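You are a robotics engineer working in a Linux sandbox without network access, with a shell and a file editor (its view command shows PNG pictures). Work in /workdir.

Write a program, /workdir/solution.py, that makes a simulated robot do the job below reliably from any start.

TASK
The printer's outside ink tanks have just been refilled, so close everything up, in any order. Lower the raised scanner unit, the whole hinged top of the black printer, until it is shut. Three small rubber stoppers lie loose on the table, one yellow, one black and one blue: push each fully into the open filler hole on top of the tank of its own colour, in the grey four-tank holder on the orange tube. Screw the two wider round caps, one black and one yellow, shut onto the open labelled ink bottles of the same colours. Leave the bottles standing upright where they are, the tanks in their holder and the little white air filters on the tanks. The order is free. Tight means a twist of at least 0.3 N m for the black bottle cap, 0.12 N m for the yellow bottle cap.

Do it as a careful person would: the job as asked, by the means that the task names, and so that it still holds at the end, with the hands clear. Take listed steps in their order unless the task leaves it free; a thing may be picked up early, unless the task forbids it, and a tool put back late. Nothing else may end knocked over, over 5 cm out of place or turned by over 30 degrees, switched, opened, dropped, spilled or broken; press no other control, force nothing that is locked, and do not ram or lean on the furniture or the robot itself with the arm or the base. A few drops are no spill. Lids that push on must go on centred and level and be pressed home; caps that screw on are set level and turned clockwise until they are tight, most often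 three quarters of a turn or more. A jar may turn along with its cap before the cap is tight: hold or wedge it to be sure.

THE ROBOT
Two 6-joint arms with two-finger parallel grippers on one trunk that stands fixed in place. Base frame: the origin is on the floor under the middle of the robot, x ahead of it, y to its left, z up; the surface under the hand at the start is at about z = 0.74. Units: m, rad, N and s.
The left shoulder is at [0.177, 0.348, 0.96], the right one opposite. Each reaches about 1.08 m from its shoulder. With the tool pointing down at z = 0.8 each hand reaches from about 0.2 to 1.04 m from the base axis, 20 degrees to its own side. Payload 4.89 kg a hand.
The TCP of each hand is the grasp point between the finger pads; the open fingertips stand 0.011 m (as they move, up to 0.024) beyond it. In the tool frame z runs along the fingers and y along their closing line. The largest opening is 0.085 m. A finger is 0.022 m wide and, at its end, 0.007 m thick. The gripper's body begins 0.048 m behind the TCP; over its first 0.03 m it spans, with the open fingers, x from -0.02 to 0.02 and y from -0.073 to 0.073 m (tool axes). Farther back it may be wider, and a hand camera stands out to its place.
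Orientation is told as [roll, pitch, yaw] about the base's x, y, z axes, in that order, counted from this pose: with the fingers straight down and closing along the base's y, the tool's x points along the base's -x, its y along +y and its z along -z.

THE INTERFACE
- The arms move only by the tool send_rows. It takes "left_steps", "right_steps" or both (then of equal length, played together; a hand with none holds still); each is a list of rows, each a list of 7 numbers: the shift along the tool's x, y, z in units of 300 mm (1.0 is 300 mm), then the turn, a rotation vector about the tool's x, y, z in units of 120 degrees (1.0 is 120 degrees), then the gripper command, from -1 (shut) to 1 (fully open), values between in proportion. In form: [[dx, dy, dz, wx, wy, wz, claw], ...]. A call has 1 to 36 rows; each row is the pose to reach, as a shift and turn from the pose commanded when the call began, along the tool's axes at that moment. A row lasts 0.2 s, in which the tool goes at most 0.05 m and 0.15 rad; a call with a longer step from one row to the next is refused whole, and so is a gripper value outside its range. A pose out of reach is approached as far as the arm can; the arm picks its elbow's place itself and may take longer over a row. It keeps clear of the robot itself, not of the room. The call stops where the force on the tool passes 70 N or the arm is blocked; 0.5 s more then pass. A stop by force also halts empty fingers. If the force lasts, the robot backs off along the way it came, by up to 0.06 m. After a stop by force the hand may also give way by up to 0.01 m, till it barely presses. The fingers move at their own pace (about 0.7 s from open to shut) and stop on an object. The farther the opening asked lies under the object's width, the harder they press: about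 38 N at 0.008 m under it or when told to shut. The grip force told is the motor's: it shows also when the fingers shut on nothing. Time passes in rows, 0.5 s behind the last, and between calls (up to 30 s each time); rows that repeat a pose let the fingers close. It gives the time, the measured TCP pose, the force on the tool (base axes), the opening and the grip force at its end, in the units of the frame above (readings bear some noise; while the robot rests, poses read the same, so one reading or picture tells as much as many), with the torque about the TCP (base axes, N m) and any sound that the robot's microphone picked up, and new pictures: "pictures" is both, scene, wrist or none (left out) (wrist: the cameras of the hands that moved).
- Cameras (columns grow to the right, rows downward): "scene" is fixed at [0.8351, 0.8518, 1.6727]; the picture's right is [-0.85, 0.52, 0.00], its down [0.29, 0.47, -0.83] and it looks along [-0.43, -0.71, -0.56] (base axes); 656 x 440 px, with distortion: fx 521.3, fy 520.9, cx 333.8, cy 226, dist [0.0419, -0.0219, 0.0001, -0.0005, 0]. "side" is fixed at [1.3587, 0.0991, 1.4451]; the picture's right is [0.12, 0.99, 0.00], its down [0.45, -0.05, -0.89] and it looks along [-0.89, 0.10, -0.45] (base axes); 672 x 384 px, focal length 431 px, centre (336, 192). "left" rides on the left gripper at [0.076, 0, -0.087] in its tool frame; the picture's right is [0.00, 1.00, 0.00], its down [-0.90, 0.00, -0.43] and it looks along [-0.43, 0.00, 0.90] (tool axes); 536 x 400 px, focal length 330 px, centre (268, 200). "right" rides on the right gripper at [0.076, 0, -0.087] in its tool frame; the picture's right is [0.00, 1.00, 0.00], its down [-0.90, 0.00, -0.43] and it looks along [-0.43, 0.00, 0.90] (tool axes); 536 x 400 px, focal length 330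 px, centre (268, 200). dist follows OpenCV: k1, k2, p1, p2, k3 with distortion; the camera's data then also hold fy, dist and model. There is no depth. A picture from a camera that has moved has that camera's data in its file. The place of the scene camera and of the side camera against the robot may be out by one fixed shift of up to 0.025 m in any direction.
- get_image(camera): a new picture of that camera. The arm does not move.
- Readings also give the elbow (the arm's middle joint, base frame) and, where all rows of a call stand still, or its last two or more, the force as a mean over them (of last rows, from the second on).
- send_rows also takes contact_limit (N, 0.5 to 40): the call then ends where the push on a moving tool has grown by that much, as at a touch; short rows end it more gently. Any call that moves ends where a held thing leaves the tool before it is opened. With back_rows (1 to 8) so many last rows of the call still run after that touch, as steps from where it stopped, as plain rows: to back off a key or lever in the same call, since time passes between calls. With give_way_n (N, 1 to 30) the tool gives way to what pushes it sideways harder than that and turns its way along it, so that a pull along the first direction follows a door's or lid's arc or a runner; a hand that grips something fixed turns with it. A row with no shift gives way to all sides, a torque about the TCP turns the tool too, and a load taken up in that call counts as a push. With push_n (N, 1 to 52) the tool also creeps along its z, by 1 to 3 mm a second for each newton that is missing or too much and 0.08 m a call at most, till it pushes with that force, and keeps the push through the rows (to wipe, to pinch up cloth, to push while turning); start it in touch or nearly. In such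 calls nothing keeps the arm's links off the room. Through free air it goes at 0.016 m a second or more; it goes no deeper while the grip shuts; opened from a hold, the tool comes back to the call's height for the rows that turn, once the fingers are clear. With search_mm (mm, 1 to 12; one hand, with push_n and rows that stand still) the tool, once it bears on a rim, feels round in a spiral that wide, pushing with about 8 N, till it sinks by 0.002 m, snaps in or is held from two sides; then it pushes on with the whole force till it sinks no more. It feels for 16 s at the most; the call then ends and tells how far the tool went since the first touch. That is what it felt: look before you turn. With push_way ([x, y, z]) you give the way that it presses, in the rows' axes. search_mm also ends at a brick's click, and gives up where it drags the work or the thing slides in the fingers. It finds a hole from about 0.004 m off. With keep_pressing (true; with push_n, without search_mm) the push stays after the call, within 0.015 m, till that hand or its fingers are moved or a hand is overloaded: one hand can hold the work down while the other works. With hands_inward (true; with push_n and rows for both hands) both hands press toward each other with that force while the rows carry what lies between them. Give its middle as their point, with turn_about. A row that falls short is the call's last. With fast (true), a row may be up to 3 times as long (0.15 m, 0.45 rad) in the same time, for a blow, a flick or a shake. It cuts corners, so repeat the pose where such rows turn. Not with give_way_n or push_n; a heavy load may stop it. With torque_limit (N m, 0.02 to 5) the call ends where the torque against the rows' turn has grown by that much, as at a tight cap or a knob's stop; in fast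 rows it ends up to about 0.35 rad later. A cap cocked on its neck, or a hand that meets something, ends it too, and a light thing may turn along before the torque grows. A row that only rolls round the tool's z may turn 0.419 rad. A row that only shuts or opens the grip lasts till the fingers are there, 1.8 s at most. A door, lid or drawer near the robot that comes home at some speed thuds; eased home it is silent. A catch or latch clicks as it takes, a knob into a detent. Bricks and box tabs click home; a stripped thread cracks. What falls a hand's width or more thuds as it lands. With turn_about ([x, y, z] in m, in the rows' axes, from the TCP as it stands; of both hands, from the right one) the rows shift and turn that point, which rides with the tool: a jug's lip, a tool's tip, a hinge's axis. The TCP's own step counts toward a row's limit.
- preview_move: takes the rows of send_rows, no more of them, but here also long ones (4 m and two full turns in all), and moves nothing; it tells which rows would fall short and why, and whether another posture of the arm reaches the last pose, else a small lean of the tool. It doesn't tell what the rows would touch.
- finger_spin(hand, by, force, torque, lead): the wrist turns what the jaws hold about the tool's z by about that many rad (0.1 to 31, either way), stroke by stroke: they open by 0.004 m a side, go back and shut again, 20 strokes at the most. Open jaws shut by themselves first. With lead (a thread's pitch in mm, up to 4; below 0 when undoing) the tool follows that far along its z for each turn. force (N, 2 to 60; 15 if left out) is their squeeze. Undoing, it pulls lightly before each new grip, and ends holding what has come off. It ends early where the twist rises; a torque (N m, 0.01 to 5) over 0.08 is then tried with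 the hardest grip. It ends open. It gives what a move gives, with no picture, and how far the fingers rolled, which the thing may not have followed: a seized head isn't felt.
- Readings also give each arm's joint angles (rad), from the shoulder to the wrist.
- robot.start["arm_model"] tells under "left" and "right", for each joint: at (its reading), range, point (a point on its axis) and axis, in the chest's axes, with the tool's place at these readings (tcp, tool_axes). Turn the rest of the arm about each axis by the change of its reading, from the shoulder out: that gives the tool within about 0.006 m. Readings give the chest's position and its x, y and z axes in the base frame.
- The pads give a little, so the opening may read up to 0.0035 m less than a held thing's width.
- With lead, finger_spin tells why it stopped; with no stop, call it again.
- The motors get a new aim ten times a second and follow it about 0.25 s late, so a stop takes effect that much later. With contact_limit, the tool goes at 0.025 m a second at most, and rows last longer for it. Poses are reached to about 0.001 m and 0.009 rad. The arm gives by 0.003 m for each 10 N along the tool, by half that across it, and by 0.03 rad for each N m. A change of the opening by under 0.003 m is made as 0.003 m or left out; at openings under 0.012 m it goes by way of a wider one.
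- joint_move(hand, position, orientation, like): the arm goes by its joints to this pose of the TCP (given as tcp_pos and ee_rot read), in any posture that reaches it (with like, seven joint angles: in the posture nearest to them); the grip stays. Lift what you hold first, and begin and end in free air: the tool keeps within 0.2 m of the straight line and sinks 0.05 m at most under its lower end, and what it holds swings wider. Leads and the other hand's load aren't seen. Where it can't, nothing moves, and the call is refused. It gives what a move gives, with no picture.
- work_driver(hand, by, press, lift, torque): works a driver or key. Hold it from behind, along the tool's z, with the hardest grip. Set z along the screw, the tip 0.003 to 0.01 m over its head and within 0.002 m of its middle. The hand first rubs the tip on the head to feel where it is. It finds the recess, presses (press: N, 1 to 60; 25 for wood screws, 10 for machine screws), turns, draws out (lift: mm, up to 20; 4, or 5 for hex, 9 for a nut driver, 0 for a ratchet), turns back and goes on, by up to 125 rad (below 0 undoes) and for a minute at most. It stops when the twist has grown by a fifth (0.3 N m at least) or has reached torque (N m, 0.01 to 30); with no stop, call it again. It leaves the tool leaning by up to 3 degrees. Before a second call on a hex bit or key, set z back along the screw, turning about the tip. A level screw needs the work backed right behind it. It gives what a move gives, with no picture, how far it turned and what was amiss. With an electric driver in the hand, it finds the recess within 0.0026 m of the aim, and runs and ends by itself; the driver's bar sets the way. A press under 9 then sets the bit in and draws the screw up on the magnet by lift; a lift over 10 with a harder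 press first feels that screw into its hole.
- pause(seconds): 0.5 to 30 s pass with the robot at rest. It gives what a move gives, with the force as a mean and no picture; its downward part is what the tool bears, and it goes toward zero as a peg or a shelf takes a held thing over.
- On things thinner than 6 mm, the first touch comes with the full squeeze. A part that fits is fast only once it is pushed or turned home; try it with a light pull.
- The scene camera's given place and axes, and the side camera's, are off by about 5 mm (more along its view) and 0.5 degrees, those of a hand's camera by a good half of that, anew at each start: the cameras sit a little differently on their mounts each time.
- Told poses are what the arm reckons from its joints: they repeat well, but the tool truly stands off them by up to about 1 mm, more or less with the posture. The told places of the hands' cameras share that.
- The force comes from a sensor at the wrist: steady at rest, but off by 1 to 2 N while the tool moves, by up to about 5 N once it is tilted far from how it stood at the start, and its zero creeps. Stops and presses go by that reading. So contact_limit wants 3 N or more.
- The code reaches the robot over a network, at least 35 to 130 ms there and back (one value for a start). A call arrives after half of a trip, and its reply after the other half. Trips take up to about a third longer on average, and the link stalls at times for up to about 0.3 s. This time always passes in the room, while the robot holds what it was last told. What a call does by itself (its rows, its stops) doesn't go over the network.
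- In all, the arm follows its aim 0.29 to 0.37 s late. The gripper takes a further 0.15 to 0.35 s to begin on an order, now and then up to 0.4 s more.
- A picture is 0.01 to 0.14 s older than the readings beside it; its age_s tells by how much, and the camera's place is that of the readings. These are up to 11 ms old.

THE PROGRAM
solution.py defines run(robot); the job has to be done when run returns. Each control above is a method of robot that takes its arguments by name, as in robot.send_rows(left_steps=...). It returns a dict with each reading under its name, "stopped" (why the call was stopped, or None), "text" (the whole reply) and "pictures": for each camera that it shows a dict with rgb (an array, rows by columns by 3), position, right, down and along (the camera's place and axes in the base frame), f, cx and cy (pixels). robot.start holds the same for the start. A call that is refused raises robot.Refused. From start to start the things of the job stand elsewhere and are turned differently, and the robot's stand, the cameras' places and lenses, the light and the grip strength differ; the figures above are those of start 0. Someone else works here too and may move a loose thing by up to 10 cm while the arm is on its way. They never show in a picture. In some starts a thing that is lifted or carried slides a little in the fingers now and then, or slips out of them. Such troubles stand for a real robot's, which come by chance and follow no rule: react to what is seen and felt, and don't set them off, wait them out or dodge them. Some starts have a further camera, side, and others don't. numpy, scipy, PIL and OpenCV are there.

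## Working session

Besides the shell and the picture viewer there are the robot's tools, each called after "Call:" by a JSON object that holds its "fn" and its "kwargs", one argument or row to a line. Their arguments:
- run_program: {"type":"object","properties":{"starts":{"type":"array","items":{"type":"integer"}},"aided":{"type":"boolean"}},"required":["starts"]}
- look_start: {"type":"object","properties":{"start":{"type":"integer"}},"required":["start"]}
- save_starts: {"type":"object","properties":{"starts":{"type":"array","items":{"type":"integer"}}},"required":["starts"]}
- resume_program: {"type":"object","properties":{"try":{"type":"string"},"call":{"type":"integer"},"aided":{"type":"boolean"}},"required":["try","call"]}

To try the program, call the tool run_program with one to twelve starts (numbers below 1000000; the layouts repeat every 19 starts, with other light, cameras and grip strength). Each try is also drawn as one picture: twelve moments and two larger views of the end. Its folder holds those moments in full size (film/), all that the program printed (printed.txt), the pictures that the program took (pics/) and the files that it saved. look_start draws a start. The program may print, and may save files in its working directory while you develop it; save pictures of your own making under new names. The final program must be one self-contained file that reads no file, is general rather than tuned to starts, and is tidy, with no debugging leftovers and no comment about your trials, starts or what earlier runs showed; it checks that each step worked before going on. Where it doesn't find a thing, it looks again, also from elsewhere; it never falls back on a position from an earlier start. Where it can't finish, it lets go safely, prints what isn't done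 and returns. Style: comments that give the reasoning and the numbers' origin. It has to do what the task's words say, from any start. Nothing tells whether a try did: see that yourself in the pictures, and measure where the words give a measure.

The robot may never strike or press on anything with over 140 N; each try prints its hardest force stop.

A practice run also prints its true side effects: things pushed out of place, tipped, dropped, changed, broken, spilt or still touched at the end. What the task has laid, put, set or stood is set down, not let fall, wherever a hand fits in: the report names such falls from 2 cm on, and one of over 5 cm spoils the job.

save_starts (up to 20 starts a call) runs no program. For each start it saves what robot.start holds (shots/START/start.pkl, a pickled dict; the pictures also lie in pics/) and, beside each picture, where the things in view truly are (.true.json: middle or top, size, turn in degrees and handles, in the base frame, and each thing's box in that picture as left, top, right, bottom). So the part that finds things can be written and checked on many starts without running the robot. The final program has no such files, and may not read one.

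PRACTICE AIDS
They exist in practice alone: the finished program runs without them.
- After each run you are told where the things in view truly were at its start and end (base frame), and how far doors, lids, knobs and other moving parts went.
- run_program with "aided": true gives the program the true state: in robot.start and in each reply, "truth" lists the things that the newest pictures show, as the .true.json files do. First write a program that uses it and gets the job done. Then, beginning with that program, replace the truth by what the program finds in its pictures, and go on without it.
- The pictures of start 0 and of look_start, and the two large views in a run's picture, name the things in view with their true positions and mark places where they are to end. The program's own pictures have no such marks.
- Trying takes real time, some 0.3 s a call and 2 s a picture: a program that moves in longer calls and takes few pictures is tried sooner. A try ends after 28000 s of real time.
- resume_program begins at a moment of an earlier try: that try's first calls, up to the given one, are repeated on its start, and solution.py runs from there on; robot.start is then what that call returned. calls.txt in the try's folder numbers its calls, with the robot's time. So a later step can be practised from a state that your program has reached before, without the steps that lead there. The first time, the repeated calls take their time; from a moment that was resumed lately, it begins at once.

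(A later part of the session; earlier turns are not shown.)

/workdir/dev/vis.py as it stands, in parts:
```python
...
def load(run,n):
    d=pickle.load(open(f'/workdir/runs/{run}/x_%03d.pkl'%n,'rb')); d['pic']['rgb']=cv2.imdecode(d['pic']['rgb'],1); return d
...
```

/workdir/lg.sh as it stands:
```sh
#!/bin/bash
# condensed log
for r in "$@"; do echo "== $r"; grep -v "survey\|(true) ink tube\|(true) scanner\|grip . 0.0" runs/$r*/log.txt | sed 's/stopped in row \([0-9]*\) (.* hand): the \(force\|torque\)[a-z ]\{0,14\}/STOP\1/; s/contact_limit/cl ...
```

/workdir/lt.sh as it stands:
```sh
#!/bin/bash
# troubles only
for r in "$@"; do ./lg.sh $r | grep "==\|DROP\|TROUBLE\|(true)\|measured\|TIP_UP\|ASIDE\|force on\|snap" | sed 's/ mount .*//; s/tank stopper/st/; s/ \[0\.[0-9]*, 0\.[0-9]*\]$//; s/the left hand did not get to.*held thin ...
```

```bash
cd /workdir && cat src/60_job.py
```

```text
# ---- The job

class Job:
    """The steps of the job. Each raises Trouble if a check fails, and can be begun again after recover()."""

    def __init__(self, robot):
        readings = dict(robot.start)
        self.arms = [Arm(robot, hand, readings) for hand in HANDS]
        self.left = self.arms[0]
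        self.cameras = {arm: Camera(arm) for arm in self.arms}
        self.desk = Desk(self.arms)
        self.loose = {'black stopper', 'yellow stopper', 'cyan stopper', 'black cap', 'yellow cap'}
        self.mistaken = []   # (name, place) of what looked right from afar but not from near
        self.fallen = set()  # the loose things that may no longer stand upright
        self.doubted = {}    # name -> the place at which the last look before the grasp missed it
        self.surveyed = False

    # -- looking

    def survey(self):
        """Unless the map is still good, find everything from high up, and from further places as long as
        something is in doubt."""
        if self.surveyed:
            return
        desk, views = self.desk, []
        for x, ys in VANTAGES:
            for arm in self.arms:
                desk.park(desk.other(arm))
                for y in ys:
                    desk.travel(arm, [x, y * arm.side, TABLE + 0.5], tool_axes(0), WIDE)
                    views.append(self.cameras[arm].look())
            if self.map_desk(views):
                break
        for name in ('black tank', 'black bottle', 'yellow bottle'):
            self.place_of(name)   # it is not safe to reach down before all tall things are known
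        self.surveyed = True

    def map_desk(self, views):
        """Enter what these views show in the desk's map; True if nothing is left in doubt."""
        desk = self.desk
        score, holder, angle = find_holder(views)
        if score < 0.35:   # the inks' mean tint, about 0.6 at the tanks
            desk.places = {}
            return False
        desk.holder, desk.holder_turn, desk.bare = holder, angle, bare_spots(views)
        desk.places = {f'{colour} tank': holder + tank_corner(colour, angle) for colour in TANK_CORNERS}
        desk.rough = set(desk.places)

        def enter(name, candidates, spacing):
            """Take the best candidate that has not let a close look down before; True if it is a sure one."""
            ranked = [(sum(name == wrong and np.linalg.norm(place - there) < 0.015 for wrong, there in self.mistaken) // 2, not sure, i)
                      for i, (place, sure) in enumerate(candidates)
                      if 0.15 < place[0] < holder[0] + 0.04 and abs(place[1]) < 0.65
                      and all(np.linalg.norm(place - known) > spacing for known in desk.places.values())]
            if not ranked:
                return False
            desk.places[name] = candidates[min(ranked)[2]][0]
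            desk.rough.add(name)
            return not any(min(ranked)[:2])

        # Black comes last, since the shadow of another thing may pass for it.
        found = [enter(f'{colour} bottle', [(place, True) for place in bottle_places(views, colour)], 0.035) for colour in ('yellow', 'black')]
        for colour in ('cyan', 'yellow', 'black'):
            things = loose_things(views, colour, desk)
            found += [enter(name, [(place, count > 1 and name.endswith(kind)) for count, kind, place in things
                                   if name.endswith(kind) or name in self.fallen], 0.015)
                      for name in sorted(self.loose) if name.startswith(colour)]
        return all(found)

    def place_of(self, name):
        """Where the map has a thing."""
        if name not in self.desk.places:
            raise Trouble(f'the {name} is not to be seen')
        return self.desk.places[name]

    def look_round(self, arm, target, height, ahead=0.0, turned=0.0, without=()):
        """Views of a point from three sides, in which what is left of the camera's error cancels.
        With `ahead` the tool stands back by that much, for a more slanting view; `turned` shifts the sides."""
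        desk, views = self.desk, []
        way = target - arm.chain.points[0]
        yaws = np.arctan2(way[1], way[0]) + turned + np.array([-2.1, 0, 2.1])
        if arm.joints[5] * arm.chain.roll_sign < 0:   # begin on the side that the wrist is turned to already
            yaws = yaws[::-1]
        for nominal in yaws:
            options = [(nominal + more, ahead * share) for share in (1, 0.6) for more in (0, -0.3, 0.3, -0.6, 0.6)]
            poses = [(at(target - back * heading(yaw), height), tool_axes(yaw)) for yaw, back in options]
            for (place, tool), gap in zip(poses, desk.gaps(arm, poses, WIDE)):
                if gap > 0.004 and desk.in_sight(place + tool @ LENS, target, without):
                    desk.travel(arm, place, tool, WIDE)
                    views.append(self.cameras[arm].look())
                    break
        return views

    def measure_loose(self, arm, name):
        """Find how a stopper or cap lies: its Fit, and the tilt of its axis."""
        (colour, kind), camera, place = name.split(), self.cameras[arm], self.place_of(name)
        # Steep views place a thing best, but only in slanting ones does a tab stand out. It takes both to
        # tell how a thing has fallen or how the camera sits, and more if the tube or a bottle is in the way.
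        steep, slanting, between = (0.0, 0.0), (0.07, 0.0), (0.07, 1.05)
        both = name in self.fallen or (kind == 'stopper' and not camera.trained)
        views, sightings = [], []
        for way in (steep, slanting, between) if both or kind == 'cap' else (slanting, steep, between):
            for view in self.look_round(arm, at(place, HALF_UP), LOOK, *way):
                views.append(view)
                outline = outline_near(view, colour, place, 0.02)
                if outline is not None:
                    sightings.append((view, outline))
            if len(sightings) >= 3 + both:
                break
        if len(sightings) < 2:
            self.mistaken += [(name, place)] * 2
            raise Trouble(f'the {name} is not where it was seen')
        rests = RESTS[kind] if name in self.fallen else RESTS[kind][:1]
        fit, tilt = min(((camera.fit(sightings, resting(kind, *rest), place), rest[0]) for rest in rests), key=lambda pair: pair[0].cost)
        if fit.miss > 0.0009:   # over a pixel
            self.mistaken.append((name, place))
            self.fallen.add(name)
            raise Trouble(f'what was taken for the {name} has another shape')
        if not tilt:
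            camera.learn(fit)
        if kind == 'cap' and name in self.fallen:
            # Its outline is the same either way round.
            for view in views:
                view.remount(fit.mount)
            if not tilt:
                tilt = np.pi * (end_evenness(views, at(fit.place, HALF_UP), UP) < OPEN_END[colour])
            else:
                ahead, behind = (end_evenness(views, at(fit.place, TABLE + 0.012), way * heading(fit.angle)) for way in (1, -1))
                fit = fit._replace(angle=fit.angle + np.pi * (ahead > behind))
        self.desk.places[name] = fit.place
        self.desk.rough.discard(name)
        return fit, tilt

    def measure_tanks(self):
        """Find the four filler holes from close by, with the hand that is to fill them."""
        desk = self.desk
        views = self.look_round(self.left, at(desk.holder, TABLE + 0.1), TABLE + 0.2, without=TANKS)
        if len(views) < 2:
            raise Trouble('there is no room to look at the tanks')
        for within in (0.012, 0.004):   # the second pass has the holder's turn from the first
            found = {colour: find_hole(views, colour, desk.places[f'{colour} tank'], desk.holder_turn, within) for colour in TANK_CORNERS}
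            if np.median([score for score, _ in found.values()]) < 0.35:
                raise Trouble('the tanks are not where they were seen')
            desk.holder = np.mean([place for _, place in found.values()], 0)
            desk.holder_turn = np.angle(sum(complex(*(place - desk.holder)) / complex(*TANK_CORNERS[colour])
                                            for colour, (_, place) in found.items()))
            desk.places.update({f'{colour} tank': place for colour, (_, place) in found.items()})
        desk.rough -= set(TANKS)

    def measure_bottle(self, arm, name):
        """Find a bottle's axis from close by."""
        place = self.place_of(name)
        views = self.look_round(arm, at(place, TABLE + 0.11), TABLE + 0.22, without=[name])
        capped = name.replace('bottle', 'cap') not in self.loose
        score, found = find_neck(views, place, 0.015, capped=capped) if views else (0, None)
        if score < 0.35:
            self.mistaken.append((name, place))
            raise Trouble(f'the {name} is not where it was seen')
        self.desk.places[name] = found
        self.desk.rough.discard(name)

    # -- picking up and setting down

    def first_fit(self, arm, name, poses, opening, need=0.004):
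        """The index of the first of these grasps that has room, or None. Before it gives up it takes a
        close look at the tall neighbours, as they were given a wide berth so far."""
        desk = self.desk
        while True:
            fitting = np.flatnonzero(desk.room_above(arm, poses, opening, [name]) > need)
            near = [other for other in desk.rough if other.split()[1] in ('bottle', 'tank')
                    and np.linalg.norm(desk.places[other] - desk.places[name]) < 0.14]
            if len(fitting) or not near:
                return fitting[0] if len(fitting) else None
            if near[0] in TANKS:
                desk.park(self.arms[1])
                self.measure_tanks()
                if arm is not self.left:
                    desk.park(self.left)
            else:
                self.measure_bottle(arm, near[0])

    def pick(self, arm, name, fit, pose, opening, width, leeway=0.002):
        """Take a measured thing with this grasp, which may end up higher by the leeway, and lift it off.
        Returns how far along the tool's x the fingers have missed it; along y they centre it."""
        desk, (grasp, tool) = self.desk, pose
        # A last look from just above: somebody may have moved it while the arm was on its way.
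        desk.travel(arm, at(grasp, TABLE + 0.115), tool, opening, [name])
        view = self.cameras[arm].look()
        outline = outline_near(view, name.split()[0], fit.place, 0.006)
        now = None if outline is None else self.cameras[arm].fit([(view, outline)], fit.shape, fit.place, fit.angle)
        if now is None or now.miss > 0.0012 or np.linalg.norm(now.place - fit.place) > 0.003:
            # If it is measured at this place a second time, it is the hand's own shadow that spoils this look.
            if np.linalg.norm(self.doubted.get(name, np.inf) - fit.place) > 0.003:
                self.doubted[name] = fit.place
                raise Trouble(f'the {name} is no longer where it was')
        arm.steer(grasp + 0.022 * UP)
        arm.steer(grasp, contact_limit=7)
        if arm.place[2] > grasp[2] + leeway or abs(arm.grip(0) - width) > 0.002:
            self.fallen.add(name)
            arm.refused.append(arm.chain.inverse(grasp, tool)[0][0])
            arm.grip(opening)
            raise Trouble(f'the fingers did not get hold of the {name}')
        missed = (arm.place - grasp) @ tool[:, 0]
        arm.load = (name, grasp[2] - TABLE, opening)
        del desk.places[name]
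        arm.lift(grasp[2] + 0.035)
        self.check_load(arm, width)
        return missed

    def check_load(self, arm, width):
        """The fingers close further once a thing has left them, and read otherwise if it has twisted."""
        if abs(arm.opening - width) > 0.002:
            raise Trouble(f'the {arm.load[0]} has slipped')

    def set_down(self, arm, tipped=False):
        """Put what the arm carries on a bare spot, lowering it until the table bears it. If it is to be
        tipped, the hand lies over to one side and the fingertips' lower edge may reach the table first."""
        desk, (name, height, opening) = self.desk, arm.load
        if tipped:
            height, tools = tips_down(TIP_LEAN), [tool_axes(yaw, -TIP_LEAN) for yaw in np.radians([-90, 90, -70, 70, -110, 110, -50, 50])]
        else:
            tools = [tool_axes(yaw, np.arcsin(-arm.aim_tool[2, 0])) for yaw in (0, -0.8, 0.8)]
        poses = [(at(spot - FINGERTIP * tool[:2, 2], TABLE + height), tool) for spot in desk.free_spots()[:400:8] for tool in tools]
        fitting = np.flatnonzero(desk.room_above(arm, poses, opening, []) > 0.01) if poses else []
        if not len(fitting):
            raise Trouble(f'there is no place to put the {name} down')
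        spot, tool = poses[fitting[0]]
        desk.travel(arm, spot + 0.035 * UP, tool)
        arm.lower(spot[2] - 0.004, 6)
        arm.grip(opening)
        arm.load = None
        desk.places[name] = (spot + FINGERTIP * tool[:, 2])[:2]
        desk.rough.add(name)
        if name.endswith('stopper'):   # which can tilt in the fingers
            self.fallen.add(name)
        arm.lift(CARRY)

    def move_aside(self, name, measured_by, fit):
        """Take a thing from a tight corner to open table, with whatever yaw, lean and arm fit in there."""
        height, opening, width = SIDE_GRIPS[name.split()[1]]
        options = [(yaw, lean) for lean in (0, -0.2, 0.2, -0.35, 0.35) for yaw in YAWS]
        for arm in (measured_by, self.desk.other(measured_by)):
            self.desk.park(self.desk.other(arm))
            if arm is not measured_by:
                fit, _ = self.measure_loose(arm, name)
            # A leaning fingertip's corner hangs lower by half the finger's width times the sine.
            poses = [(at(fit.place, TABLE + height + HALF_FINGER * abs(np.sin(lean))), tool_axes(yaw, lean)) for yaw, lean in options]
            choice = self.first_fit(arm, name, poses, opening, need=0.002)
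            if choice is not None:
                self.pick(arm, name, fit, poses[choice], opening, width, leeway=0.007)
                self.set_down(arm)
                return
        raise Trouble(f'there is no room for the fingers at the {name}')

    def tip_up(self, arm, name, fit, tilt):
        """Turn a fallen thing toward upright, about the line on which the fingers close. What is then
        left of its tilt, it falls by itself: upright from under 45 degrees, else on its side."""
        kind = name.split()[1]
        _, opening, width = SIDE_GRIPS[kind]
        # A cap on its head can be turned over any way. A stopper lies too low for leaning fingers.
        yaws = YAWS if tilt > 3 else fit.angle + np.array([0, -0.15, 0.15, -0.3, 0.3])
        options = [(yaw, lean, True) for lean in ((0.3, 0) if kind == 'cap' else (0,)) for yaw in yaws]
        # Failing that, it is first taken to where there is more room.
        options += [(yaw + half, lean, False) for lean in (0, -0.2, 0.2) for half in (np.pi, 0) for yaw in yaws]
< truncated lines 267-282 >
...reach else desk.other(arm)
            desk.park(desk.other(helper))
            fit, tilt = self.measure_loose(helper, name)
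            if tilt:
                self.tip_up(helper, name, fit, tilt)
            elif not in_reach:
                self.move_aside(name, helper, fit)
            else:
                return fit
        raise Trouble(f'the {name} does not stand up')

    # -- the steps

    def plug(self, colour):
        """Close a tank with its stopper."""
        if f'{colour} stopper' in self.loose:
            self.insert(colour)
        else:
            self.desk.park(self.arms[1])
            _, seat, tool = self.stopper_seats(colour)[0]
            self.desk.travel(self.left, at(seat, OVER_TANKS), tool, TAB_OPEN)
            self.left.steer(seat + 0.02 * UP)
            self.press_home(colour, seat)

    def stopper_seats(self, colour):
        """Measure the tanks, and list the poses in which the left hand holds this one's stopper seated:
        (the hand's yaw against the tab, place, tool axes)."""
        desk = self.desk
        self.measure_tanks()
        # The tab is to end up pointing away from the filter, which leaves the fingers most room.
        corner = tank_corner(colour, desk.holder_turn)
        outward = np.arctan2(corner[1], corner[0])
        seat = at(desk.places[f'{colour} tank'], TABLE + TAB_GRIP + STOPPER_RISE) + TAB_OFFSET * heading(outward)
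        sides = sorted((np.pi / 2, -np.pi / 2), key=lambda side: -np.cos(outward + side))
        gaps = desk.room_above(self.left, [(seat, tool_axes(outward + side)) for side in sides], TAB_OPEN, TANKS)
        if gaps.max() <= 0.002:
            raise Trouble(f'there is no room over the {colour} tank')
        return [(side, seat, tool_axes(outward + side)) for side, gap in zip(sides, gaps) if gap > 0.002]

    def insert(self, colour):
        """Fetch a stopper and push it into its tank. It is held by its tab: by the thin flange it would tilt."""
        desk, arm, name = self.desk, self.left, f'{colour} stopper'
        for last in (False, True):
            fit = self.find_upright(arm, name)
            seats = self.stopper_seats(colour)
            tab = at(fit.place, TABLE + TAB_GRIP) + TAB_OFFSET * heading(fit.angle)
            grasps = [(tab, tool_axes(fit.angle + side)) for side, _, _ in seats]
            choice = self.first_fit(arm, name, grasps, TAB_OPEN)
            if choice is not None:
                break
            if last:
                raise Trouble(f'there is no room for the fingers at the {name}')
            self.move_aside(name, arm, fit)
        missed = self.pick(arm, name, fit, grasps[choice], TAB_OPEN, TAB_WIDTH)
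        (_, seat, tool), hole = seats[choice], desk.places[f'{colour} tank']
        # Rubber bounces, so it is not raised near the table's edge, but 15 cm from the holder if there is room.
        way = at(desk.holder, arm.aim_place[2]) - arm.aim_place
        inland = arm.aim_place + way * (1 - 0.15 / np.linalg.norm(way))
        if np.linalg.norm(way) > 0.18 and desk.gaps(arm, arm.line(inland, arm.aim_tool, 0.01), TAB_WIDTH).min() > 0.02:
            desk.travel(arm, inland, arm.aim_tool)
        desk.travel(arm, at(seat, OVER_TANKS), tool)
        self.check_load(arm, TAB_WIDTH)
        score, seen = find_hole([self.cameras[arm].look()], colour, hole, desk.holder_turn, 0.008)
        if score < 0.3 or np.linalg.norm(seen - hole) > 0.006:
            raise Trouble('the tanks have been moved')
        for guess in arm.guesses(seat + missed * tool[:, 0], STOPPER_PLAY, 16):
            self.check_load(arm, TAB_WIDTH)
            # On the rim it stands 4 to 7 mm higher, and more if it has slid. In the hole it snaps home at 10 to 13 N.
            if arm.probe(guess + 0.015 * UP, 15, seat[2] - 0.002) < seat[2] + 0.001 or arm.heard('snap'):
                break
        else:
            raise Trouble(f'the {name} does not go into its hole')
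        seat = at(arm.place, seat[2])
        arm.push(4, 4)   # eased, or the strained arm would dive at the filter when the fingers let go
        # The filter stands 4 mm behind one finger, so they open no more than it takes. They can stick at
        # a change of under 5 mm, though, and would then lift the tank out of its holder.
        for opening in (0.0098, 0.012, TAB_OPEN):
            if arm.grip(opening) > 0.007:
                break
        arm.load = None
        self.loose.remove(name)
        arm.steer(seat + 0.02 * UP)
        self.press_home(colour, seat)

    def press_home(self, colour, seat):
        """Press on the tab with shut fingertips, which also tells how high the stopper stands: on a seated
        one they stop 6.5 mm over the grasp's height, which is the length of tab that they held."""
        arm, name = self.left, f'{colour} stopper'
        arm.grip(0)
        arm.lower(seat[2] - 0.002, 25)
        height = arm.place[2] - seat[2]
        arm.lift(CARRY)
        if height < 0.002:
            self.loose.add(name)
            self.fallen.add(name)
            raise Trouble(f'the {name} is not in its tank')
        if height > 0.0085:
            raise Trouble(f'the {name} stands too high')

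    def cap(self, colour):
        """Close a bottle with its cap."""
        desk, bottle = self.desk, f'{colour} bottle'
        place = self.place_of(bottle)
        holds = {arm: desk.choose_hold(arm, bottle) for arm in self.arms}
        # Of two equal ways, the arm on the bottle's side is to hold it: its elbow then stays out of the way.
        holder = max(self.arms, key=lambda arm: holds[arm].score + 0.01 * arm.side * place[1])
        screwer = desk.other(holder)
        if f'{colour} cap' in self.loose:
            self.set_cap(screwer, colour, holds[holder].yaw)
        else:
            desk.park(holder)
            self.measure_bottle(screwer, bottle)
        self.tighten(screwer, colour)

    def set_cap(self, arm, colour, yaw):
        """Set a cap level on its bottle's neck."""
        desk, name, bottle = self.desk, f'{colour} cap', f'{colour} bottle'
        for last in (False, True):
            fit = self.find_upright(arm, name)
            self.measure_bottle(arm, bottle)
            grasps = [(at(desk.places[name], TABLE + CAP_GRIP), tool_axes(angle)) for angle in YAWS]
            choice = self.first_fit(arm, name, grasps, CAP_OPEN)
            if choice is not None:
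                break
            if last:
                raise Trouble(f'there is no room for the fingers at the {name}')
            self.move_aside(name, arm, fit)
        missed = self.pick(arm, name, fit, grasps[choice], CAP_OPEN, CAP_WIDTH)
        seat, tool = at(desk.places[bottle], TABLE + CAP_GRIP + CAP_RISE + 0.0035), tool_axes(yaw)   # on the thread's start
        # From 3 cm beyond the bottle the camera sees the neck's ring past the cap.
        desk.travel(arm, at(seat, CARRY) + 0.03 * heading(yaw), tool)
        self.check_load(arm, CAP_WIDTH)
        score, seen = find_neck([self.cameras[arm].look()], seat[:2], 0.008)
        if score < 0.3 or np.linalg.norm(seen - seat[:2]) > 0.006:
            raise Trouble(f'the {bottle} has been moved')
        # On the neck's rim the cap stands 9 mm higher than seated. As it may have slid in the fingers, the
        # rim is felt first, 4 mm aside along the closing line, the one way in which it cannot slide.
        rim = height = arm.probe(seat + 0.004 * tool[:, 1] + 0.019 * UP, 7, seat[2] - 0.008)
        guesses = arm.guesses(seat + missed * tool[:, 0], CAP_PLAY, 40)
        while height > max(rim - 0.005, seat[2] + 0.003):
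            guess = next(guesses, None)
            if guess is None:
                raise Trouble(f'the {name} does not go on its bottle')
            self.check_load(arm, CAP_WIDTH)
            height = arm.probe(at(guess, rim + 0.004), 7, seat[2] - 0.008)
        if height < seat[2] - 0.008:
            raise Trouble(f'the {name} does not meet its bottle')
        # The thread holds it from here on: lifting it would lift the bottle.
        arm.grip(CAP_OPEN)
        arm.load = None
        self.loose.remove(name)
        arm.lift(CARRY)

    def tighten(self, screwer, colour):
        """Screw a started cap home while the other hand keeps the bottle from turning along."""
        desk, holder, bottle = self.desk, self.desk.other(screwer), f'{colour} bottle'
        _, gap, grasp, tool, yaw, wait = desk.choose_hold(holder, bottle)
        if gap < 0.002:
            raise Trouble(f'there is no room to hold the {bottle}')
        stand_off = at(grasp, grasp[2] + 0.012) - 0.05 * np.cross(tool[:, 1], UP)
        seat, begin = at(desk.places[bottle], TABLE + CAP_GRIP + CAP_RISE), tool_axes(yaw)
        desk.travel(screwer, wait, tool_axes(0), CAP_OPEN)
        desk.travel(holder, stand_off, tool, BOTTLE_OPEN)
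        try:
            if holder.steer(grasp, contact_limit=8):
                raise Trouble(f'the fingers met something at the {bottle}')
            holder.grip(BOTTLE_WIDTH + 0.009)   # the last bit is then slow, and the bottle is not knocked
            if abs(holder.grip(0) - BOTTLE_WIDTH) > 0.005:
                raise Trouble(f'the fingers did not get hold of the {bottle}')
            desk.travel(screwer, seat + 0.025 * UP, begin, CAP_OPEN, [bottle])
            if screwer.steer(seat, contact_limit=8):
                raise Trouble(f'the fingers met something over the {colour} cap')
            self.screw(screwer, colour, begin)
        finally:
            if screwer.place[2] < CARRY:
                screwer.grip(CAP_OPEN)
                screwer.lift(CARRY)
            holder.grip(BOTTLE_OPEN)
            holder.move(stand_off, shift=0.025)
            desk.travel(screwer, wait, tool_axes(0))
            desk.park(holder)

    def screw(self, arm, colour, begin):
        """Turn clockwise, stroke by stroke, until the twist that is read at rest is the one wanted."""
        turned = 0
        while turned < 4 * np.pi:   # three quarters of a turn are to be expected
            if abs(arm.grip(0) - CAP_WIDTH) > 0.002:
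                self.loose.add(f'{colour} cap')
                raise Trouble(f'the {colour} cap is not on its bottle')
            arm.move(rest=3)
            zero = arm.torque[2]
            push = {'push_n': 6} if turned == 0 else {}   # until the thread has taken
            # Slowly, since a stop comes 0.3 s late and the seat is stiff (1.4 N m per rad for the black cap).
            arm.follow([(arm.aim_place, turn(-angle * UP) @ begin) for angle in np.linspace(0, STROKE, 29)[1:]], torque_limit=0.06, **push)
            while True:
                arm.move(rest=3)
                stroke, twist = -turn_of(arm.tool @ begin.T)[2], arm.torque[2] - zero
                if twist >= TWIST[colour]:
                    if turned + stroke < np.pi:
                        raise Trouble(f'the {colour} cap binds before it is down')
                    return
                if stroke > STROKE - 0.05 + 0.5 * (twist > 0.05):   # a cap that is seating is not let go
                    break
                arm.move(tool=turn(-0.04 * UP) @ arm.aim_tool, **(push if twist < 0.05 else {}))
            turned += stroke
            arm.grip(CAP_OPEN)
            arm.aim_place, arm.aim_tool = arm.place, arm.tool
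            arm.follow(arm.sweep((arm.aim_place, arm.aim_tool), (arm.aim_place, begin)))
        raise Trouble(f'the {colour} cap does not get tight')

    def shut_scanner(self):
        """Press the scanner unit down along its hinge's arc with shut fingertips."""
        desk, arm, tool = self.desk, self.left, tool_axes(0, 0.75)
        desk.park(self.arms[1])
        views, plate = [], None
        # The name is sighted from two places in front of the printer, and from more if those fail.
        for x, y in ((0.47, 0.12), (0.47, 0.38), (0.42, 0.25), (0.42, 0.5), (0.42, 0.0)):
            desk.travel(arm, [x, y, TABLE + 0.59], tool_axes(0, 0.6), WIDE)
            views.append(self.cameras[arm].look())
            plate = find_name_plate(views)
            if plate is not None:
                break
        else:
            raise Trouble('the raised scanner unit is not to be seen')
        rise = plate[2] - HINGE_HEIGHT
        hinge = np.array([plate[0] + np.sqrt(NAME_RADIUS ** 2 - rise ** 2), plate[1], HINGE_HEIGHT])
        raised = np.arcsin(rise / NAME_RADIUS) - NAME_ANGLE

        def over_lid(angle):
            """The TCP when the fingertips touch the lid's top, 0.29 m from the hinge and 0.06 m over it."""
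            return hinge + turn([0, angle, 0]) @ [-0.29, 0, 0.06] - FINGERTIP * tool[:, 2]

        before = plate + [-0.08, 0, 0.16]
        try:
            if arm.move(before, tool, opening=0) or arm.move(over_lid(raised + 0.1), shift=0.03):
                raise Trouble('the hand did not get over the scanner unit')
            arc = [(over_lid(angle), tool) for angle in np.linspace(raised + 0.1, -0.06, 30)]
            touched = arm.follow(arc, contact_limit=12)
            miss = arm.place[2] - over_lid(0)[2]
            if not touched or abs(miss) > 0.008:
                raise Trouble(f'the scanner unit does not bear the hand where it would when shut ({miss:+.3f} m)')
        finally:
            arm.lift(TABLE + 0.3)
            arm.move(before)
            arm.move([0.45, before[1], TABLE + 0.55])

    def recover(self):
        """Get both hands empty and out of the way; what has moved or fallen is then looked for afresh."""
        self.surveyed = False
        for arm in self.arms:
            arm.lift(CARRY)
            if arm.load:
                self.fallen.add(arm.load[0])
                if arm.opening > 0.0015:
                    self.set_down(arm)
                arm.load = None


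def run(robot):
    job = Job(robot)
    # The stoppers lie between the caps, so they go first.
    steps = {'the blue stopper': lambda: job.plug('cyan'),
             'the black stopper': lambda: job.plug('black'),
             'the yellow stopper': lambda: job.plug('yellow'),
             'the black cap': lambda: job.cap('black'),
             'the yellow cap': lambda: job.cap('yellow'),
             'the scanner unit': job.shut_scanner}

    def attempt(what, *actions):
        """Whether these all went through. No error of any kind may leave a hand in the work."""
        try:
            for action in actions:
                action()
        except Exception as trouble:
            print(f'{what}: {trouble}')
            return False
        return True

    for _ in range(10):
        for what, step in list(steps.items()):
            if attempt(what, job.survey, step):
                del steps[what]
            else:
                attempt('while letting go', job.recover)
    for arm in job.arms:
        attempt('while clearing the hands', lambda: job.desk.park(arm))
    print('Not done: ' + ', '.join(steps) if steps else 'All done.')
```

```bash
cd /workdir && sed -n 255,292p src/60_job.py; cat dev/v13.py dev/v14.py dev/x34.py; cat mock.sh; ls dev runs | head -120
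```

```text
        raise Trouble(f'there is no room for the fingers at the {name}')

    def tip_up(self, arm, name, fit, tilt):
        """Turn a fallen thing toward upright, about the line on which the fingers close. What is then
        left of its tilt, it falls by itself: upright from under 45 degrees, else on its side."""
        kind = name.split()[1]
        _, opening, width = SIDE_GRIPS[kind]
        # A cap on its head can be turned over any way. A stopper lies too low for leaning fingers.
        yaws = YAWS if tilt > 3 else fit.angle + np.array([0, -0.15, 0.15, -0.3, 0.3])
        options = [(yaw, lean, True) for lean in ((0.3, 0) if kind == 'cap' else (0,)) for yaw in yaws]
        # Failing that, it is first taken to where there is more room.
        options += [(yaw + half, lean, False) for lean in (0, -0.2, 0.2) for half in (np.pi, 0) for yaw in yaws]
        # Its middle is to lie 17 mm past the TCP, and 3 mm toward the pads' edge that will be the lower one.
        poses = [(at(fit.place - (0.003 + 0.017 * np.sin(lean)) * heading(yaw)[:2], TABLE + tips_down(lean) + 0.001), tool_axes(yaw, lean))
                 for yaw, lean, _ in options]
        choice = self.first_fit(arm, name, poses, opening, need=0.002)
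        if choice is None:
            raise Trouble(f'there is no room for the fingers at the {name}')
        self.pick(arm, name, fit, poses[choice], opening, width, leeway=0.007)
        self.set_down(arm, tipped=options[choice][2])

    def find_upright(self, arm, name):
        """Measure a loose thing for this arm, after standing it up or fetching it into reach if need be."""
        desk = self.desk
        for _ in range(6):
            eyes = [at(self.place_of(name) - 0.07 * heading(yaw)[:2], LOOK) for yaw in YAWS]
            in_reach = (arm.chain.inverse(eyes, [tool_axes(yaw) for yaw in YAWS])[1] > 0.03).mean() > 0.6
            helper = arm if in_reach else desk.other(arm)
            desk.park(desk.other(helper))
            fit, tilt = self.measure_loose(helper, name)
            if tilt:
                self.tip_up(helper, name, fit, tilt)
            elif not in_reach:
                self.move_aside(name, helper, fit)
            else:
                return fit
        raise Trouble(f'the {name} does not stand up')

exec(open('/workdir/dev/vis.py').read())
def crop(run,n,name,col):
    d=load(run,n); v=mkview(d,d['mount']); t=[t for t in d['truth'] if t['name']==name]
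    if not t: return np.zeros((240,240,3),np.uint8)
    u,w=v.project(np.array(t[0]['centre'])).astype(int)
    im=cv2.copyMakeBorder(show(v),30,30,30,30,0)[w:w+60,u:u+60]
    im=cv2.resize(im,(240,240),interpolation=cv2.INTER_CUBIC); cv2.putText(im,f"{n} {t[0]['tilt']} {t[0]['yaw']}",(3,14),0,0.5,(0,0,255))
    o=outline_near(v,col,np.array(t[0]['centre'][:2]),0.02)
    if o is not None:
        for p in o: cv2.circle(im,tuple(((p-[u-30,w-30]+0.5)*4).astype(int)),1,(255,0,0),-1)
    return im
if __name__=='__main__':
  rows=[[crop('032_start24',n,'yellow tank stopper','yellow') for n in ns] for ns in ([268,270,272,280,297,299],[301,326,328,330,80,82])]
  cv2.imwrite('/workdir/v/a.png',np.vstack([np.hstack(r) for r in rows]))
exec(open('/workdir/dev/vis.py').read())
run='031_start12'
class A: pass
cam=Camera(None); cam.mount=np.array([-2.3, -0.2, -3.3, -0.4, 2.8, 1.1])/1000; cam.certainty=np.diag([1/0.0005]*3+[1/0.001]*3)
p=np.array([0.484,-0.027])
vs=[lview(run,n) for n in (712,714,716)]
si=[(v,outline_near(v,'yellow',p,0.02)) for v in vs]
for t,r in [(0,0),(145,0)]+[(t,r) for t in (40,50,60) for r in (0,90,135,180,225,270)]:
    f=cam.fit(si,resting('stopper',np.radians(t),np.radians(r)),p); print(t,r,'%.2f %.2f'%(f.cost,f.miss*1000),f.place,np.degrees(f.angle).round())
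def _run(robot):
    """the stoppers only, with drops at random moments of the carry"""
    job=Job(robot); rng=np.random.default_rng(int(robot.start['left_tcp_pos'][0]*1e4)+SEED); left={'n':{}}
    f0=Arm.follow
    def follow(a,poses,opening=None,**k):
        if a.load and 'stopper' in a.load[0] and a.load[1]==left.get('h',a.load[1]) and a.load[1]>0.032 and not k and poses[-1][0][2]>0.89 and a.place[2]<0.85 and left['n'].get(a.load[0],0)<DROPS:
            left['n'][a.load[0]]=left['n'].get(a.load[0],0)+1
            i=rng.integers(1,max(2,len(poses)-3)); P('DROP at row',i,'of',len(poses),poses[i][0])
            claws=[-1.0]*i+[-0.75]*3
            part=poses[:i+3]; claws=claws[:len(part)]
            rows=[[*map(float,a.aim_tool.T@(p-a.aim_place)/0.3),*map(float,turn_of(a.aim_tool.T@t)/np.radians(120)),c] for (p,t),c in zip(part,claws)]
            a.readings.update(robot.send_rows(left_steps=rows)); a.aim_place,a.aim_tool=a.place,a.tool; a.aim_opening=0.01; f0(a,[(a.aim_place,a.aim_tool)],0)
            return 'the held thing left the tool'
        return f0(a,poses,opening,**k)
    Arm.follow=follow
    steps=['cyan','black','yellow']
    for _ in range(DROPS+4):
        for c in list(steps):
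            try: job.survey(); job.plug(c); steps.remove(c)
            except Trouble as e:
                try: job.recover()
                except Trouble as e: pass
    print('left',steps)
SEED=0; DROPS=2
export OMP_NUM_THREADS=1 OPENBLAS_NUM_THREADS=1; (python dev/mock.py "range(0,19,2)" $1 > /tmp/a.txt 2>&1 &  python dev/mock.py "range(1,19,2)" $1 > /tmp/b.txt 2>&1; wait); cat /tmp/a.txt /tmp/b.txt | cut -c1-500 | sed "s/\['All done.'\]/ok/"
dev:
a1.py
a2.py
a3.py
a4.py
a5.py
base.py
c2.py
c3.py
crop.py
e1.py
e2.py
e3.py
e4.py
e5.py
e6.py
e7.py
ed.py
ev.py
h.py
hook.py
kin.py
lay.py
lg.py
m1.py
m2.py
m3.py
m4.py
m5.py
mock.py
mounts.pkl
p1.py
p2.py
q.py
rect.py
s1.py
sheet.py
v1.py
v10.py
v11.py
v12.py
v13.py
v14.py
v15.py
v16.py
v17.py
v2.py
v3.py
v4.py
v5.py
v6.py
v7.py
v8.py
v9.py
vis.py
why.py
why2.py
why3.py
why4.py
x1.py
x2.py
x3.py
x30.py
x31.py
x32.py
x33.py
x34.py
x35.py
x36.py
x4.py
x5.py
xhead.py

runs:
002_start0
003_start0
004_start0
005_start0
006_start0
007_start0
008_start0
009_start0
010_start1
010_start12
010_start13
010_start16
010_start17
010_start18
010_start4
010_start6
010_start8
010_start9
011_start0
012_start0
013_start3
013_start5
014_start5
015_start5
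016_start0
017_start0
018_start0
019_start0
020_start0
021_start19
021_start22
022_start19
023_start19
023_start20
023_start21
023_start23
023_start24
023_start25
024_start21
025_start21
026_start21
027_start23
028_start0
029_start12
030_start12
031_start12
```

```bash
cd /workdir && cat dev/vis.py; ./lt.sh 038 2>&1 | cut -c1-220 | head -90
```

```text
import sys,pickle,time,types,glob; sys.path.insert(0,'/workdir/dev')
for f in sorted(glob.glob('/workdir/src/*.py')): exec(open(f).read())
np.set_printoptions(precision=4,suppress=True,linewidth=200)
RUNS=[1,4,6,8,9,12,13,16,17,18]
import functools
@functools.cache
def meta(k): return pickle.load(open(f'/workdir/runs/010_start{k}/meta.pkl','rb'))
def mkview(d,mount=np.zeros(6)):
    st=d['st']; p=d['pic']
    h=min(HANDS,key=lambda h:np.linalg.norm(np.array(st[h+'_tcp_pos'])-p['position']))
    return View(p,np.array(st[h+'_tcp_pos']),Rotation.from_euler('xyz',st[h+'_ee_rot']).as_matrix()@DOWN,st[h+'_opening'],mount)
def view(k,t,mount=np.zeros(6)): return mkview(pickle.load(open(f'/workdir/runs/010_start{k}/x_{t}.pkl','rb')),mount)
def show(v): return (np.clip(v.rgb[:,:,::-1]*0.65,0,1)*255).astype(np.uint8)
def load(run,n):
    d=pickle.load(open(f'/workdir/runs/{run}/x_%03d.pkl'%n,'rb')); d['pic']['rgb']=cv2.imdecode(d['pic']['rgb'],1); return d
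def lview(run,n): d=load(run,n); return mkview(d,d['mount'])
== 038
runs/038_start39/log.txt: 37.0 #24 measured left cyan stopper [0.3305, -0.0999] err [0.5, 0.1] angle -48 tilt 0
runs/038_start39/log.txt: 53.0 #37 DROP at row 5 of 12 [ 0.4684 -0.1016 0.8875]
runs/038_start39/log.txt: 56.5 #39 TROUBLE slip
runs/038_start39/log.txt: 60.3 #42 (true) cyan st [0.518, -0.18, 0.749] tilt 50
runs/038_start39/log.txt: 87.7 #57 measured left black stopper [0.3906, -0.1598] err [0.6, 0.2] angle -140 tilt 0
runs/038_start39/log.txt: 104.7 #69 DROP at row 1 of 10 [ 0.3872 -0.1627 0.88 ]
runs/038_start39/log.txt: 107.4 #71 TROUBLE slip
runs/038_start39/log.txt: 111.2 #74 (true) black st [0.147, -0.084, 0.055] tilt 51
runs/038_start39/log.txt: 174.7 #109 measured left yellow stopper [0.3707, -0.0298] err [0.7, 0.2] angle 132 tilt 0
runs/038_start39/log.txt: 194.1 #122 TROUBLE the yellow stopper has slipped
runs/038_start39/log.txt: 194.1 #122 DROP at row 1 of 3 [ 0.3674 -0.0264 0.883 ]
runs/038_start39/log.txt: 266.5 #165 measured left cyan stopper [0.5185, -0.1805] err [0.5, -0.5] angle -70 tilt 50
runs/038_start39/log.txt: 266.5 #165 TIP_UP left cyan stopper
runs/038_start39/log.txt: 300.4 #177 (true) cyan st [0.384, 0.038, 0.748] tilt 0
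runs/038_start39/log.txt: 314.6 #187 measured left cyan stopper [0.3844, 0.0379] err [0.4, -0.1] angle -43 tilt 0
runs/038_start39/log.txt: 345.6 #200 TROUBLE the cyan stopper has slipped
runs/038_start39/log.txt: 345.6 #200 DROP at row 1 of 3 [0.3877 0.0348 0.8829]
runs/038_start39/log.txt: 350.0 #204 (true) cyan st [0.392, 0.037, 0.748] tilt 0
runs/038_start39/log.txt: 422.4 #246 TROUBLE the black stopper is not where it was seen
runs/038_start39/log.txt: 497.3 #290 measured left yellow stopper [0.3681, -0.0292] err [1.1, -0.2] angle 124 tilt 0
runs/038_start39/log.txt: 522.4 #302 DROP at row 1 of 11 [ 0.3656 -0.0255 0.88 ]
runs/038_start39/log.txt: 525.2 #304 TROUBLE slip
runs/038_start39/log.txt: 528.7 #307 (true) yellow st [0.337, -0.082, 0.749] tilt 50
runs/038_start39/log.txt: 598.6 #348 measured left cyan stopper [0.3923, 0.0368] err [0.3, -0.2] angle -50 tilt 0
runs/038_start39/log.txt: 626.7 #362 (true) cyan st [0.553, -0.102, 0.87] tilt 1
runs/038_start39/log.txt: 629.6 #364 l {'push_n': 15} [ 0.5563 -0.1065 0.8499] yaw 0.79 F [-1.2 0.5 14.8] Tz 0.02 op 0.0041 heard: snap
runs/038_start39/log.txt: 637.1 #370 TROUBLE the left hand has no free way to [0.54 0.464 0.9 ]
runs/038_start39/log.txt: 640.3 #372 (true) cyan st [0.553, -0.102, 0.825] tilt 0
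runs/038_start39/log.txt: 710.1 #413 measured left yellow stopper [0.3375, -0.0814] err [0.5, 0.6] angle 34 tilt 50
runs/038_start39/log.txt: 710.1 #413 TIP_UP left yellow stopper
runs/038_start39/log.txt: 748.0 #426 (true) yellow st [0.379, -0.006, 0.748] tilt 0
runs/038_start39/log.txt: 762.0 #436 measured left yellow stopper [0.3799, -0.0058] err [0.9, 0.2] angle 81 tilt 0
runs/038_start39/log.txt: 791.2 #450 (true) yellow st [0.507, -0.059, 0.871] tilt 1
runs/038_start39/log.txt: 794.1 #452 l {'push_n': 15} [ 0.506 -0.0535 0.8498] yaw 0.78 F [-1.6 2. 13.1] Tz 0.01 op 0.0041 heard: snap
runs/038_start39/log.txt: 803.9 #460 (true) yellow st [0.508, -0.059, 0.825] tilt 0
runs/038_start39/log.txt: 824.8 #474 TROUBLE the black stopper is not where it was seen
runs/038_start39/log.txt: 901.2 #519 TROUBLE the black stopper is not where it was seen
runs/038_start39/log.txt: 977.2 #564 TROUBLE what was taken for the black stopper has another shape
runs/038_start40/log.txt: 37.4 #24 measured left cyan stopper [0.3806, -0.1] err [0.6, 0.0] angle -48 tilt 0
runs/038_start40/log.txt: 54.2 #37 DROP at row 7 of 12 [ 0.5624 -0.1036 0.8912]
runs/038_start40/log.txt: 58.3 #39 TROUBLE slip
runs/038_start40/log.txt: 62.4 #42 (true) cyan st [0.557, -0.101, 0.825] tilt 0
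runs/038_start40/log.txt: 128.5 #77 measured left black stopper [0.4405, -0.16] err [0.5, 0.0] angle -139 tilt 0
runs/038_start40/log.txt: 145.4 #89 DROP at row 3 of 10 [ 0.4766 -0.1439 0.885 ]
runs/038_start40/log.txt: 148.7 #91 TROUBLE slip
runs/038_start40/log.txt: 152.6 #94 (true) black st [0.422, -0.172, 0.748] tilt 0
runs/038_start40/log.txt: 217.6 #129 measured left yellow stopper [0.4206, -0.0298] err [0.6, 0.2] angle 130 tilt 0
runs/038_start40/log.txt: 231.6 #141 MOVE_ASIDE yellow stopper left
runs/038_start40/log.txt: 255.1 #153 (true) yellow st [0.43, -0.091, 0.748] tilt 0
runs/038_start40/log.txt: 269.7 #163 measured left yellow stopper [0.4307, -0.0909] err [0.7, 0.1] angle -161 tilt 0
runs/038_start40/log.txt: 302.9 #176 DROP at row 1 of 13 [ 0.4265 -0.0924 0.88 ]
runs/038_start40/log.txt: 305.8 #178 TROUBLE slip
runs/038_start40/log.txt: 356.4 #208 TROUBLE the cyan stopper is not to be seen
runs/038_start40/log.txt: 438.0 #252 measured left black stopper [0.4229, -0.1723] err [0.9, -0.3] angle -159 tilt 0
runs/038_start40/log.txt: 468.6 #265 DROP at row 1 of 10 [ 0.4509 -0.1552 0.88 ]
runs/038_start40/log.txt: 471.5 #267 TROUBLE slip
runs/038_start40/log.txt: 475.4 #270 (true) black st [0.356, -0.131, 0.749] tilt 50
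runs/038_start40/log.txt: 547.9 #311 measured left yellow stopper [0.432, -0.0916] err [1.0, -0.6] angle -162 tilt 0
runs/038_start40/log.txt: 573.5 #323 DROP at row 7 of 13 [ 0.5126 -0.0667 0.89 ]
runs/038_start40/log.txt: 577.6 #325 TROUBLE slip
runs/038_start40/log.txt: 581.4 #328 (true) yellow st [0.494, -0.034, 0.746] tilt 141
runs/038_start40/log.txt: 627.4 #355 TROUBLE the cyan stopper is not to be seen
runs/038_start40/log.txt: 708.1 #399 measured left black stopper [0.357, -0.131] err [1.0, -0.0] angle 11 tilt 50
runs/038_start40/log.txt: 708.1 #399 TIP_UP left black stopper
runs/038_start40/log.txt: 746.8 #412 (true) black st [0.419, -0.107, 0.748] tilt 0
runs/038_start40/log.txt: 761.4 #422 measured left black stopper [0.4194, -0.1068] err [0.4, 0.2] angle 52 tilt 0
runs/038_start40/log.txt: 796.2 #437 (true) black st [0.558, -0.102, 0.869] tilt 2
runs/038_start40/log.txt: 844.6 #470 TROUBLE the black stopper does not go into its hole
runs/038_start40/log.txt: 859.2 #477 (true) black st [0.428, -0.104, 0.748] tilt 0
runs/038_start40/log.txt: 940.8 #524 measured left yellow stopper [0.4955, -0.0335] err [1.5, 0.5] angle 105 tilt 145
runs/038_start40/log.txt: 940.8 #524 TIP_UP left yellow stopper
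runs/038_start40/log.txt: 965.9 #533 TROUBLE the yellow stopper is no longer where it was
runs/038_start40/log.txt:1016.8 #563 TROUBLE the cyan stopper is not to be seen
runs/038_start40/log.txt:1097.1 #607 measured left black stopper [0.4287, -0.1046] err [0.7, -0.6] angle 98 tilt 0
runs/038_start40/log.txt:1133.9 #622 (true) black st [0.558, -0.102, 0.869] tilt 2
runs/038_start40/log.txt:1182.1 #655 TROUBLE the black stopper does not go into its hole
runs/038_start40/log.txt:1194.0 #662 (true) yellow st [0.497, -0.035, 0.745] tilt 145
runs/038_start40/log.txt:1194.0 #662 (true) black st [0.398, -0.094, 0.748] tilt 0
runs/038_start40/log.txt:1276.0 #709 measured left yellow stopper [0.4968, -0.0349] err [-0.2, 0.1] angle 137 tilt 145
runs/038_start40/log.txt:1276.0 #709 TIP_UP left yellow stopper
runs/038_start40/log.txt:1315.1 #723 (true) yellow st [0.434, -0.151, 0.745] tilt 145
runs/038_start40/log.txt:1329.9 #733 measured left yellow stopper [0.4353, -0.1514] err [1.3, -0.4] angle -25 tilt 145
runs/038_start40/log.txt:1329.9 #733 TIP_UP left yellow stopper
runs/038_start40/log.txt:1365.9 #745 (true) yellow st [0.431, 0.219, 0.748] tilt 0
runs/038_start40/log.txt:1380.6 #755 measured left yellow stopper [0.4318, 0.2194] err [0.8, 0.4] angle 29 tilt 0
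runs/038_start40/log.txt:1410.8 #767 TROUBLE the fingers did not get hold of the yellow stopper
runs/038_start40/log.txt:1461.0 #797 TROUBLE the cyan stopper is not to be seen
runs/038_start40/log.txt:1542.1 #841 measured left black stopper [0.3983, -0.0944] err [0.3, -0.4] angle -87 tilt 0
runs/038_start40/log.txt:1573.5 #856 (true) black st [0.558, -0.101, 0.87] tilt 2
```

```bash
cd /workdir && cat dev/hook.py | head -80; ls runs/038_start41 | head -5; python - <<'E'
import pickle
d=pickle.load(open('runs/038_start41/x_259.pkl','rb'))
print(d.keys())
for t in d['truth']:
    if 'stopper' in t['name']: print(t)
E
```

```text
import pickle, traceback, time, sys
np.set_printoptions(precision=4,suppress=True,linewidth=220)
TN={'cyan stopper':'cyan tank stopper','yellow stopper':'yellow tank stopper','black stopper':'black tank stopper','black cap':'black bottle cap','yellow cap':'yellow bottle cap',
 'black bottle':'black ink bottle','yellow bottle':'yellow ink bottle','cyan tank':'cyan ink tank','yellow tank':'yellow ink tank','black tank':'black ink tank','magenta tank':'magenta ink tank'}
class G: T={}; n=0; calls=0; job=None; log=open('log.txt','w'); views=[]
def P(*a): print('%6.1f #%d'%(G.job.left.readings['clock'],G.calls),*a,file=G.log,flush=True)
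def mm(v): return (np.asarray(v)*1000).round(1).tolist()
def err(name):
    t=G.T.get(TN[name]); p=G.job.desk.places.get(name)
    return (name,None if p is None else p.round(4).tolist(),'err',mm(p-t['centre'][:2]) if t and p is not None else '')
def wrap(owner,name,after,before=None):
    f=owner[name] if isinstance(owner,dict) else getattr(owner,name)
    def g(*a,**k):
        if before: before(*a,**k)
        r=f(*a,**k)
        if after: after(r,*a,**k)
        return r
    if isinstance(owner,dict): owner[name]=g
    else: setattr(owner,name,g)
def setjob(r,s,robot):
    G.job=s
    for t in robot.start.get('truth',[]): G.T[t['name']]=t
    def pic(o,camera):
        G.calls+=1
        for t in o.get('truth',[]):
            old=G.T.get(t['name'])
            if old and 'filter' not in t['name'] and (np.linalg.norm(np.subtract(old['centre'],t['centre']))>0.004 or abs((old.get('tilt') or 0)-(t.get('tilt') or 0))>2): P('   (true)',t['name'],t['centre'],'tilt',t.get('tilt'),t.get('foot_top_z'))
            G.T[t['name']]=t
        a=s.arms[HANDS.index(camera)]; G.n+=1
        pickle.dump(dict(pic={k:(cv2.imencode('.png',v)[1] if k=='rgb' else v) for k,v in o['pictures'][camera].items()},st={k:v for k,v in a.readings.items() if k not in('pictures','arm_model')},truth=o.get('truth'),mount=s.cameras[a].mount),open('x_%03d.pkl'%G.calls,'wb'))
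        for arm,name in [(a_,a_.load[0]) for a_ in s.arms if a_.load]:
            t=[t for t in o.get('truth',[]) if t['name']==TN[name]]
            if t: P('   in hand',name,mm(arm.tool.T@(t[0]['centre']-arm.place)),'tilt',t[0].get('tilt'))
    wrap(robot,'get_image',pic)
    def sent(o,**k): G.calls+=1
    wrap(robot,'send_rows',sent)
wrap(Job,'__init__',setjob)
wrap(Job,'survey',lambda r,s:P('survey',{n:(err(n)[3] or err(n)[1]) for n in s.desk.places if 'tank' not in n or 'cyan' in n},round(s.desk.holder_turn,3)))
wrap(Job,'map_desk',lambda r,s,v:r or P('doubt',len(v),sorted(s.desk.places)))
wrap(Job,'measure_loose',lambda r,s,a,n:P('measured',a.hand,*err(n),'angle %.0f tilt %.0f'%(np.degrees(r[0].angle),np.degrees(r[1])),'mount',mm(s.cameras[a].mount)))
wrap(Job,'measure_tanks',lambda r,s:P('tanks',[err(n)[3] or err(n)[1] for n in TANKS],'turn %.3f'%s.desk.holder_turn,G.holes[-4:]))
wrap(Job,'measure_bottle',lambda r,s,a,n:P('bottle',a.hand,*err(n)))
wrap(Camera,'fit',lambda r,s,si,k,p,a=None:P('  fit',len(si),'cost %.2f miss %.2f'%(r.cost,r.miss*1000),'shift',mm(r.place-p),'angle %.0f'%np.degrees(r.angle)))
G.holes=[]
def hole(r,v,c,near,*a):
    G.holes.append(round(float(r[0]),2))
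    if len(v)==1: P('  hole %.2f'%r[0],mm(r[1]-near))
wrap(globals(),'find_hole',hole)
wrap(globals(),'find_neck',lambda r,v,near,w,step=0,capped=0:step or P('  neck',len(v),'%.2f'%r[0],mm(r[1]-near)))
wrap(globals(),'find_name_plate',lambda r,v:P('  plate',r))
for n in ('plug','cap','shut_scanner','move_aside','tip_up','set_down','recover','tighten','pick'): wrap(Job,n,None,lambda s,*a,n=n,**k:P(n.upper(),k or '',*[getattr(x,'hand',x) for x in a if isinstance(x,(str,Arm))]))
def followed(r,a,poses,opening=None,**k):
    heard=[l for l in a.readings['text'].split('\n') if 'heard' in l]
    for l in a.readings['text'].split('\n'):
        if 'out of reach' in l: P('   SHORT',l)
    if k or r or heard: P('    ',a.hand[0],k,a.place,'yaw %.2f'%a.read('ee_rot')[2],'F',a.force,'Tz',a.torque[2],'op',a.opening,(r or '')[:52],*heard)
    elif sys._getframe(3).f_code.co_name=='screw' and len(poses)>3 and a.opening<0.03: P('       yaw %.2f Tz %.2f'%(a.read('ee_rot')[2],a.torque[2]),a.force)
wrap(Arm,'follow',followed)
wrap(Arm,'grip',lambda r,a,o:P('     grip',a.hand[0],o,'->',r,a.place,a.force))
def trouble(s,*a): P('TROUBLE',*a)
Trouble.__init__=trouble
_run=run
def run(robot):
    t=time.time()
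    try: _run(robot)
    except Exception: traceback.print_exc(file=G.log); G.log.flush(); print(traceback.format_exc()[-600:])
    P('end; real %.0f s, cpu %.0f s, %d pictures'%(time.time()-t,time.process_time(),G.n))
wrap(globals(),'end_evenness',lambda r,v,m,a:P('  end %.2f'%r,a.round(1)))
calls.txt
film
film.png
log.txt
pics
dict_keys(['pic', 'st', 'truth', 'mount'])
{'name': 'cyan tank stopper', 'centre': [0.463, -0.081, 0.749], 'size': [0.018, 0.018, 0.017], 'yaw': 151.0, 'tilt': 11, 'foot_top_z': [0.739, 0.76]}
{'name': 'yellow tank stopper', 'centre': [0.256, 0.104, 0.749], 'size': [0.018, 0.018, 0.017], 'yaw': -128.0, 'tilt': 50, 'foot_top_z': [0.735, 0.762]}
{'name': 'black tank stopper', 'centre': [0.305, -0.123, 0.745], 'size': [0.018, 0.018, 0.017], 'yaw': 149.0, 'tilt': 145, 'foot_top_z': [0.731, 0.76]}
{'name': 'magenta tank stopper', 'centre': [0.503, -0.008, 0.825], 'size': [0.018, 0.018, 0.017], 'yaw': -90.0, 'tilt': 0, 'foot_top_z': [0.816, 0.833]}
```

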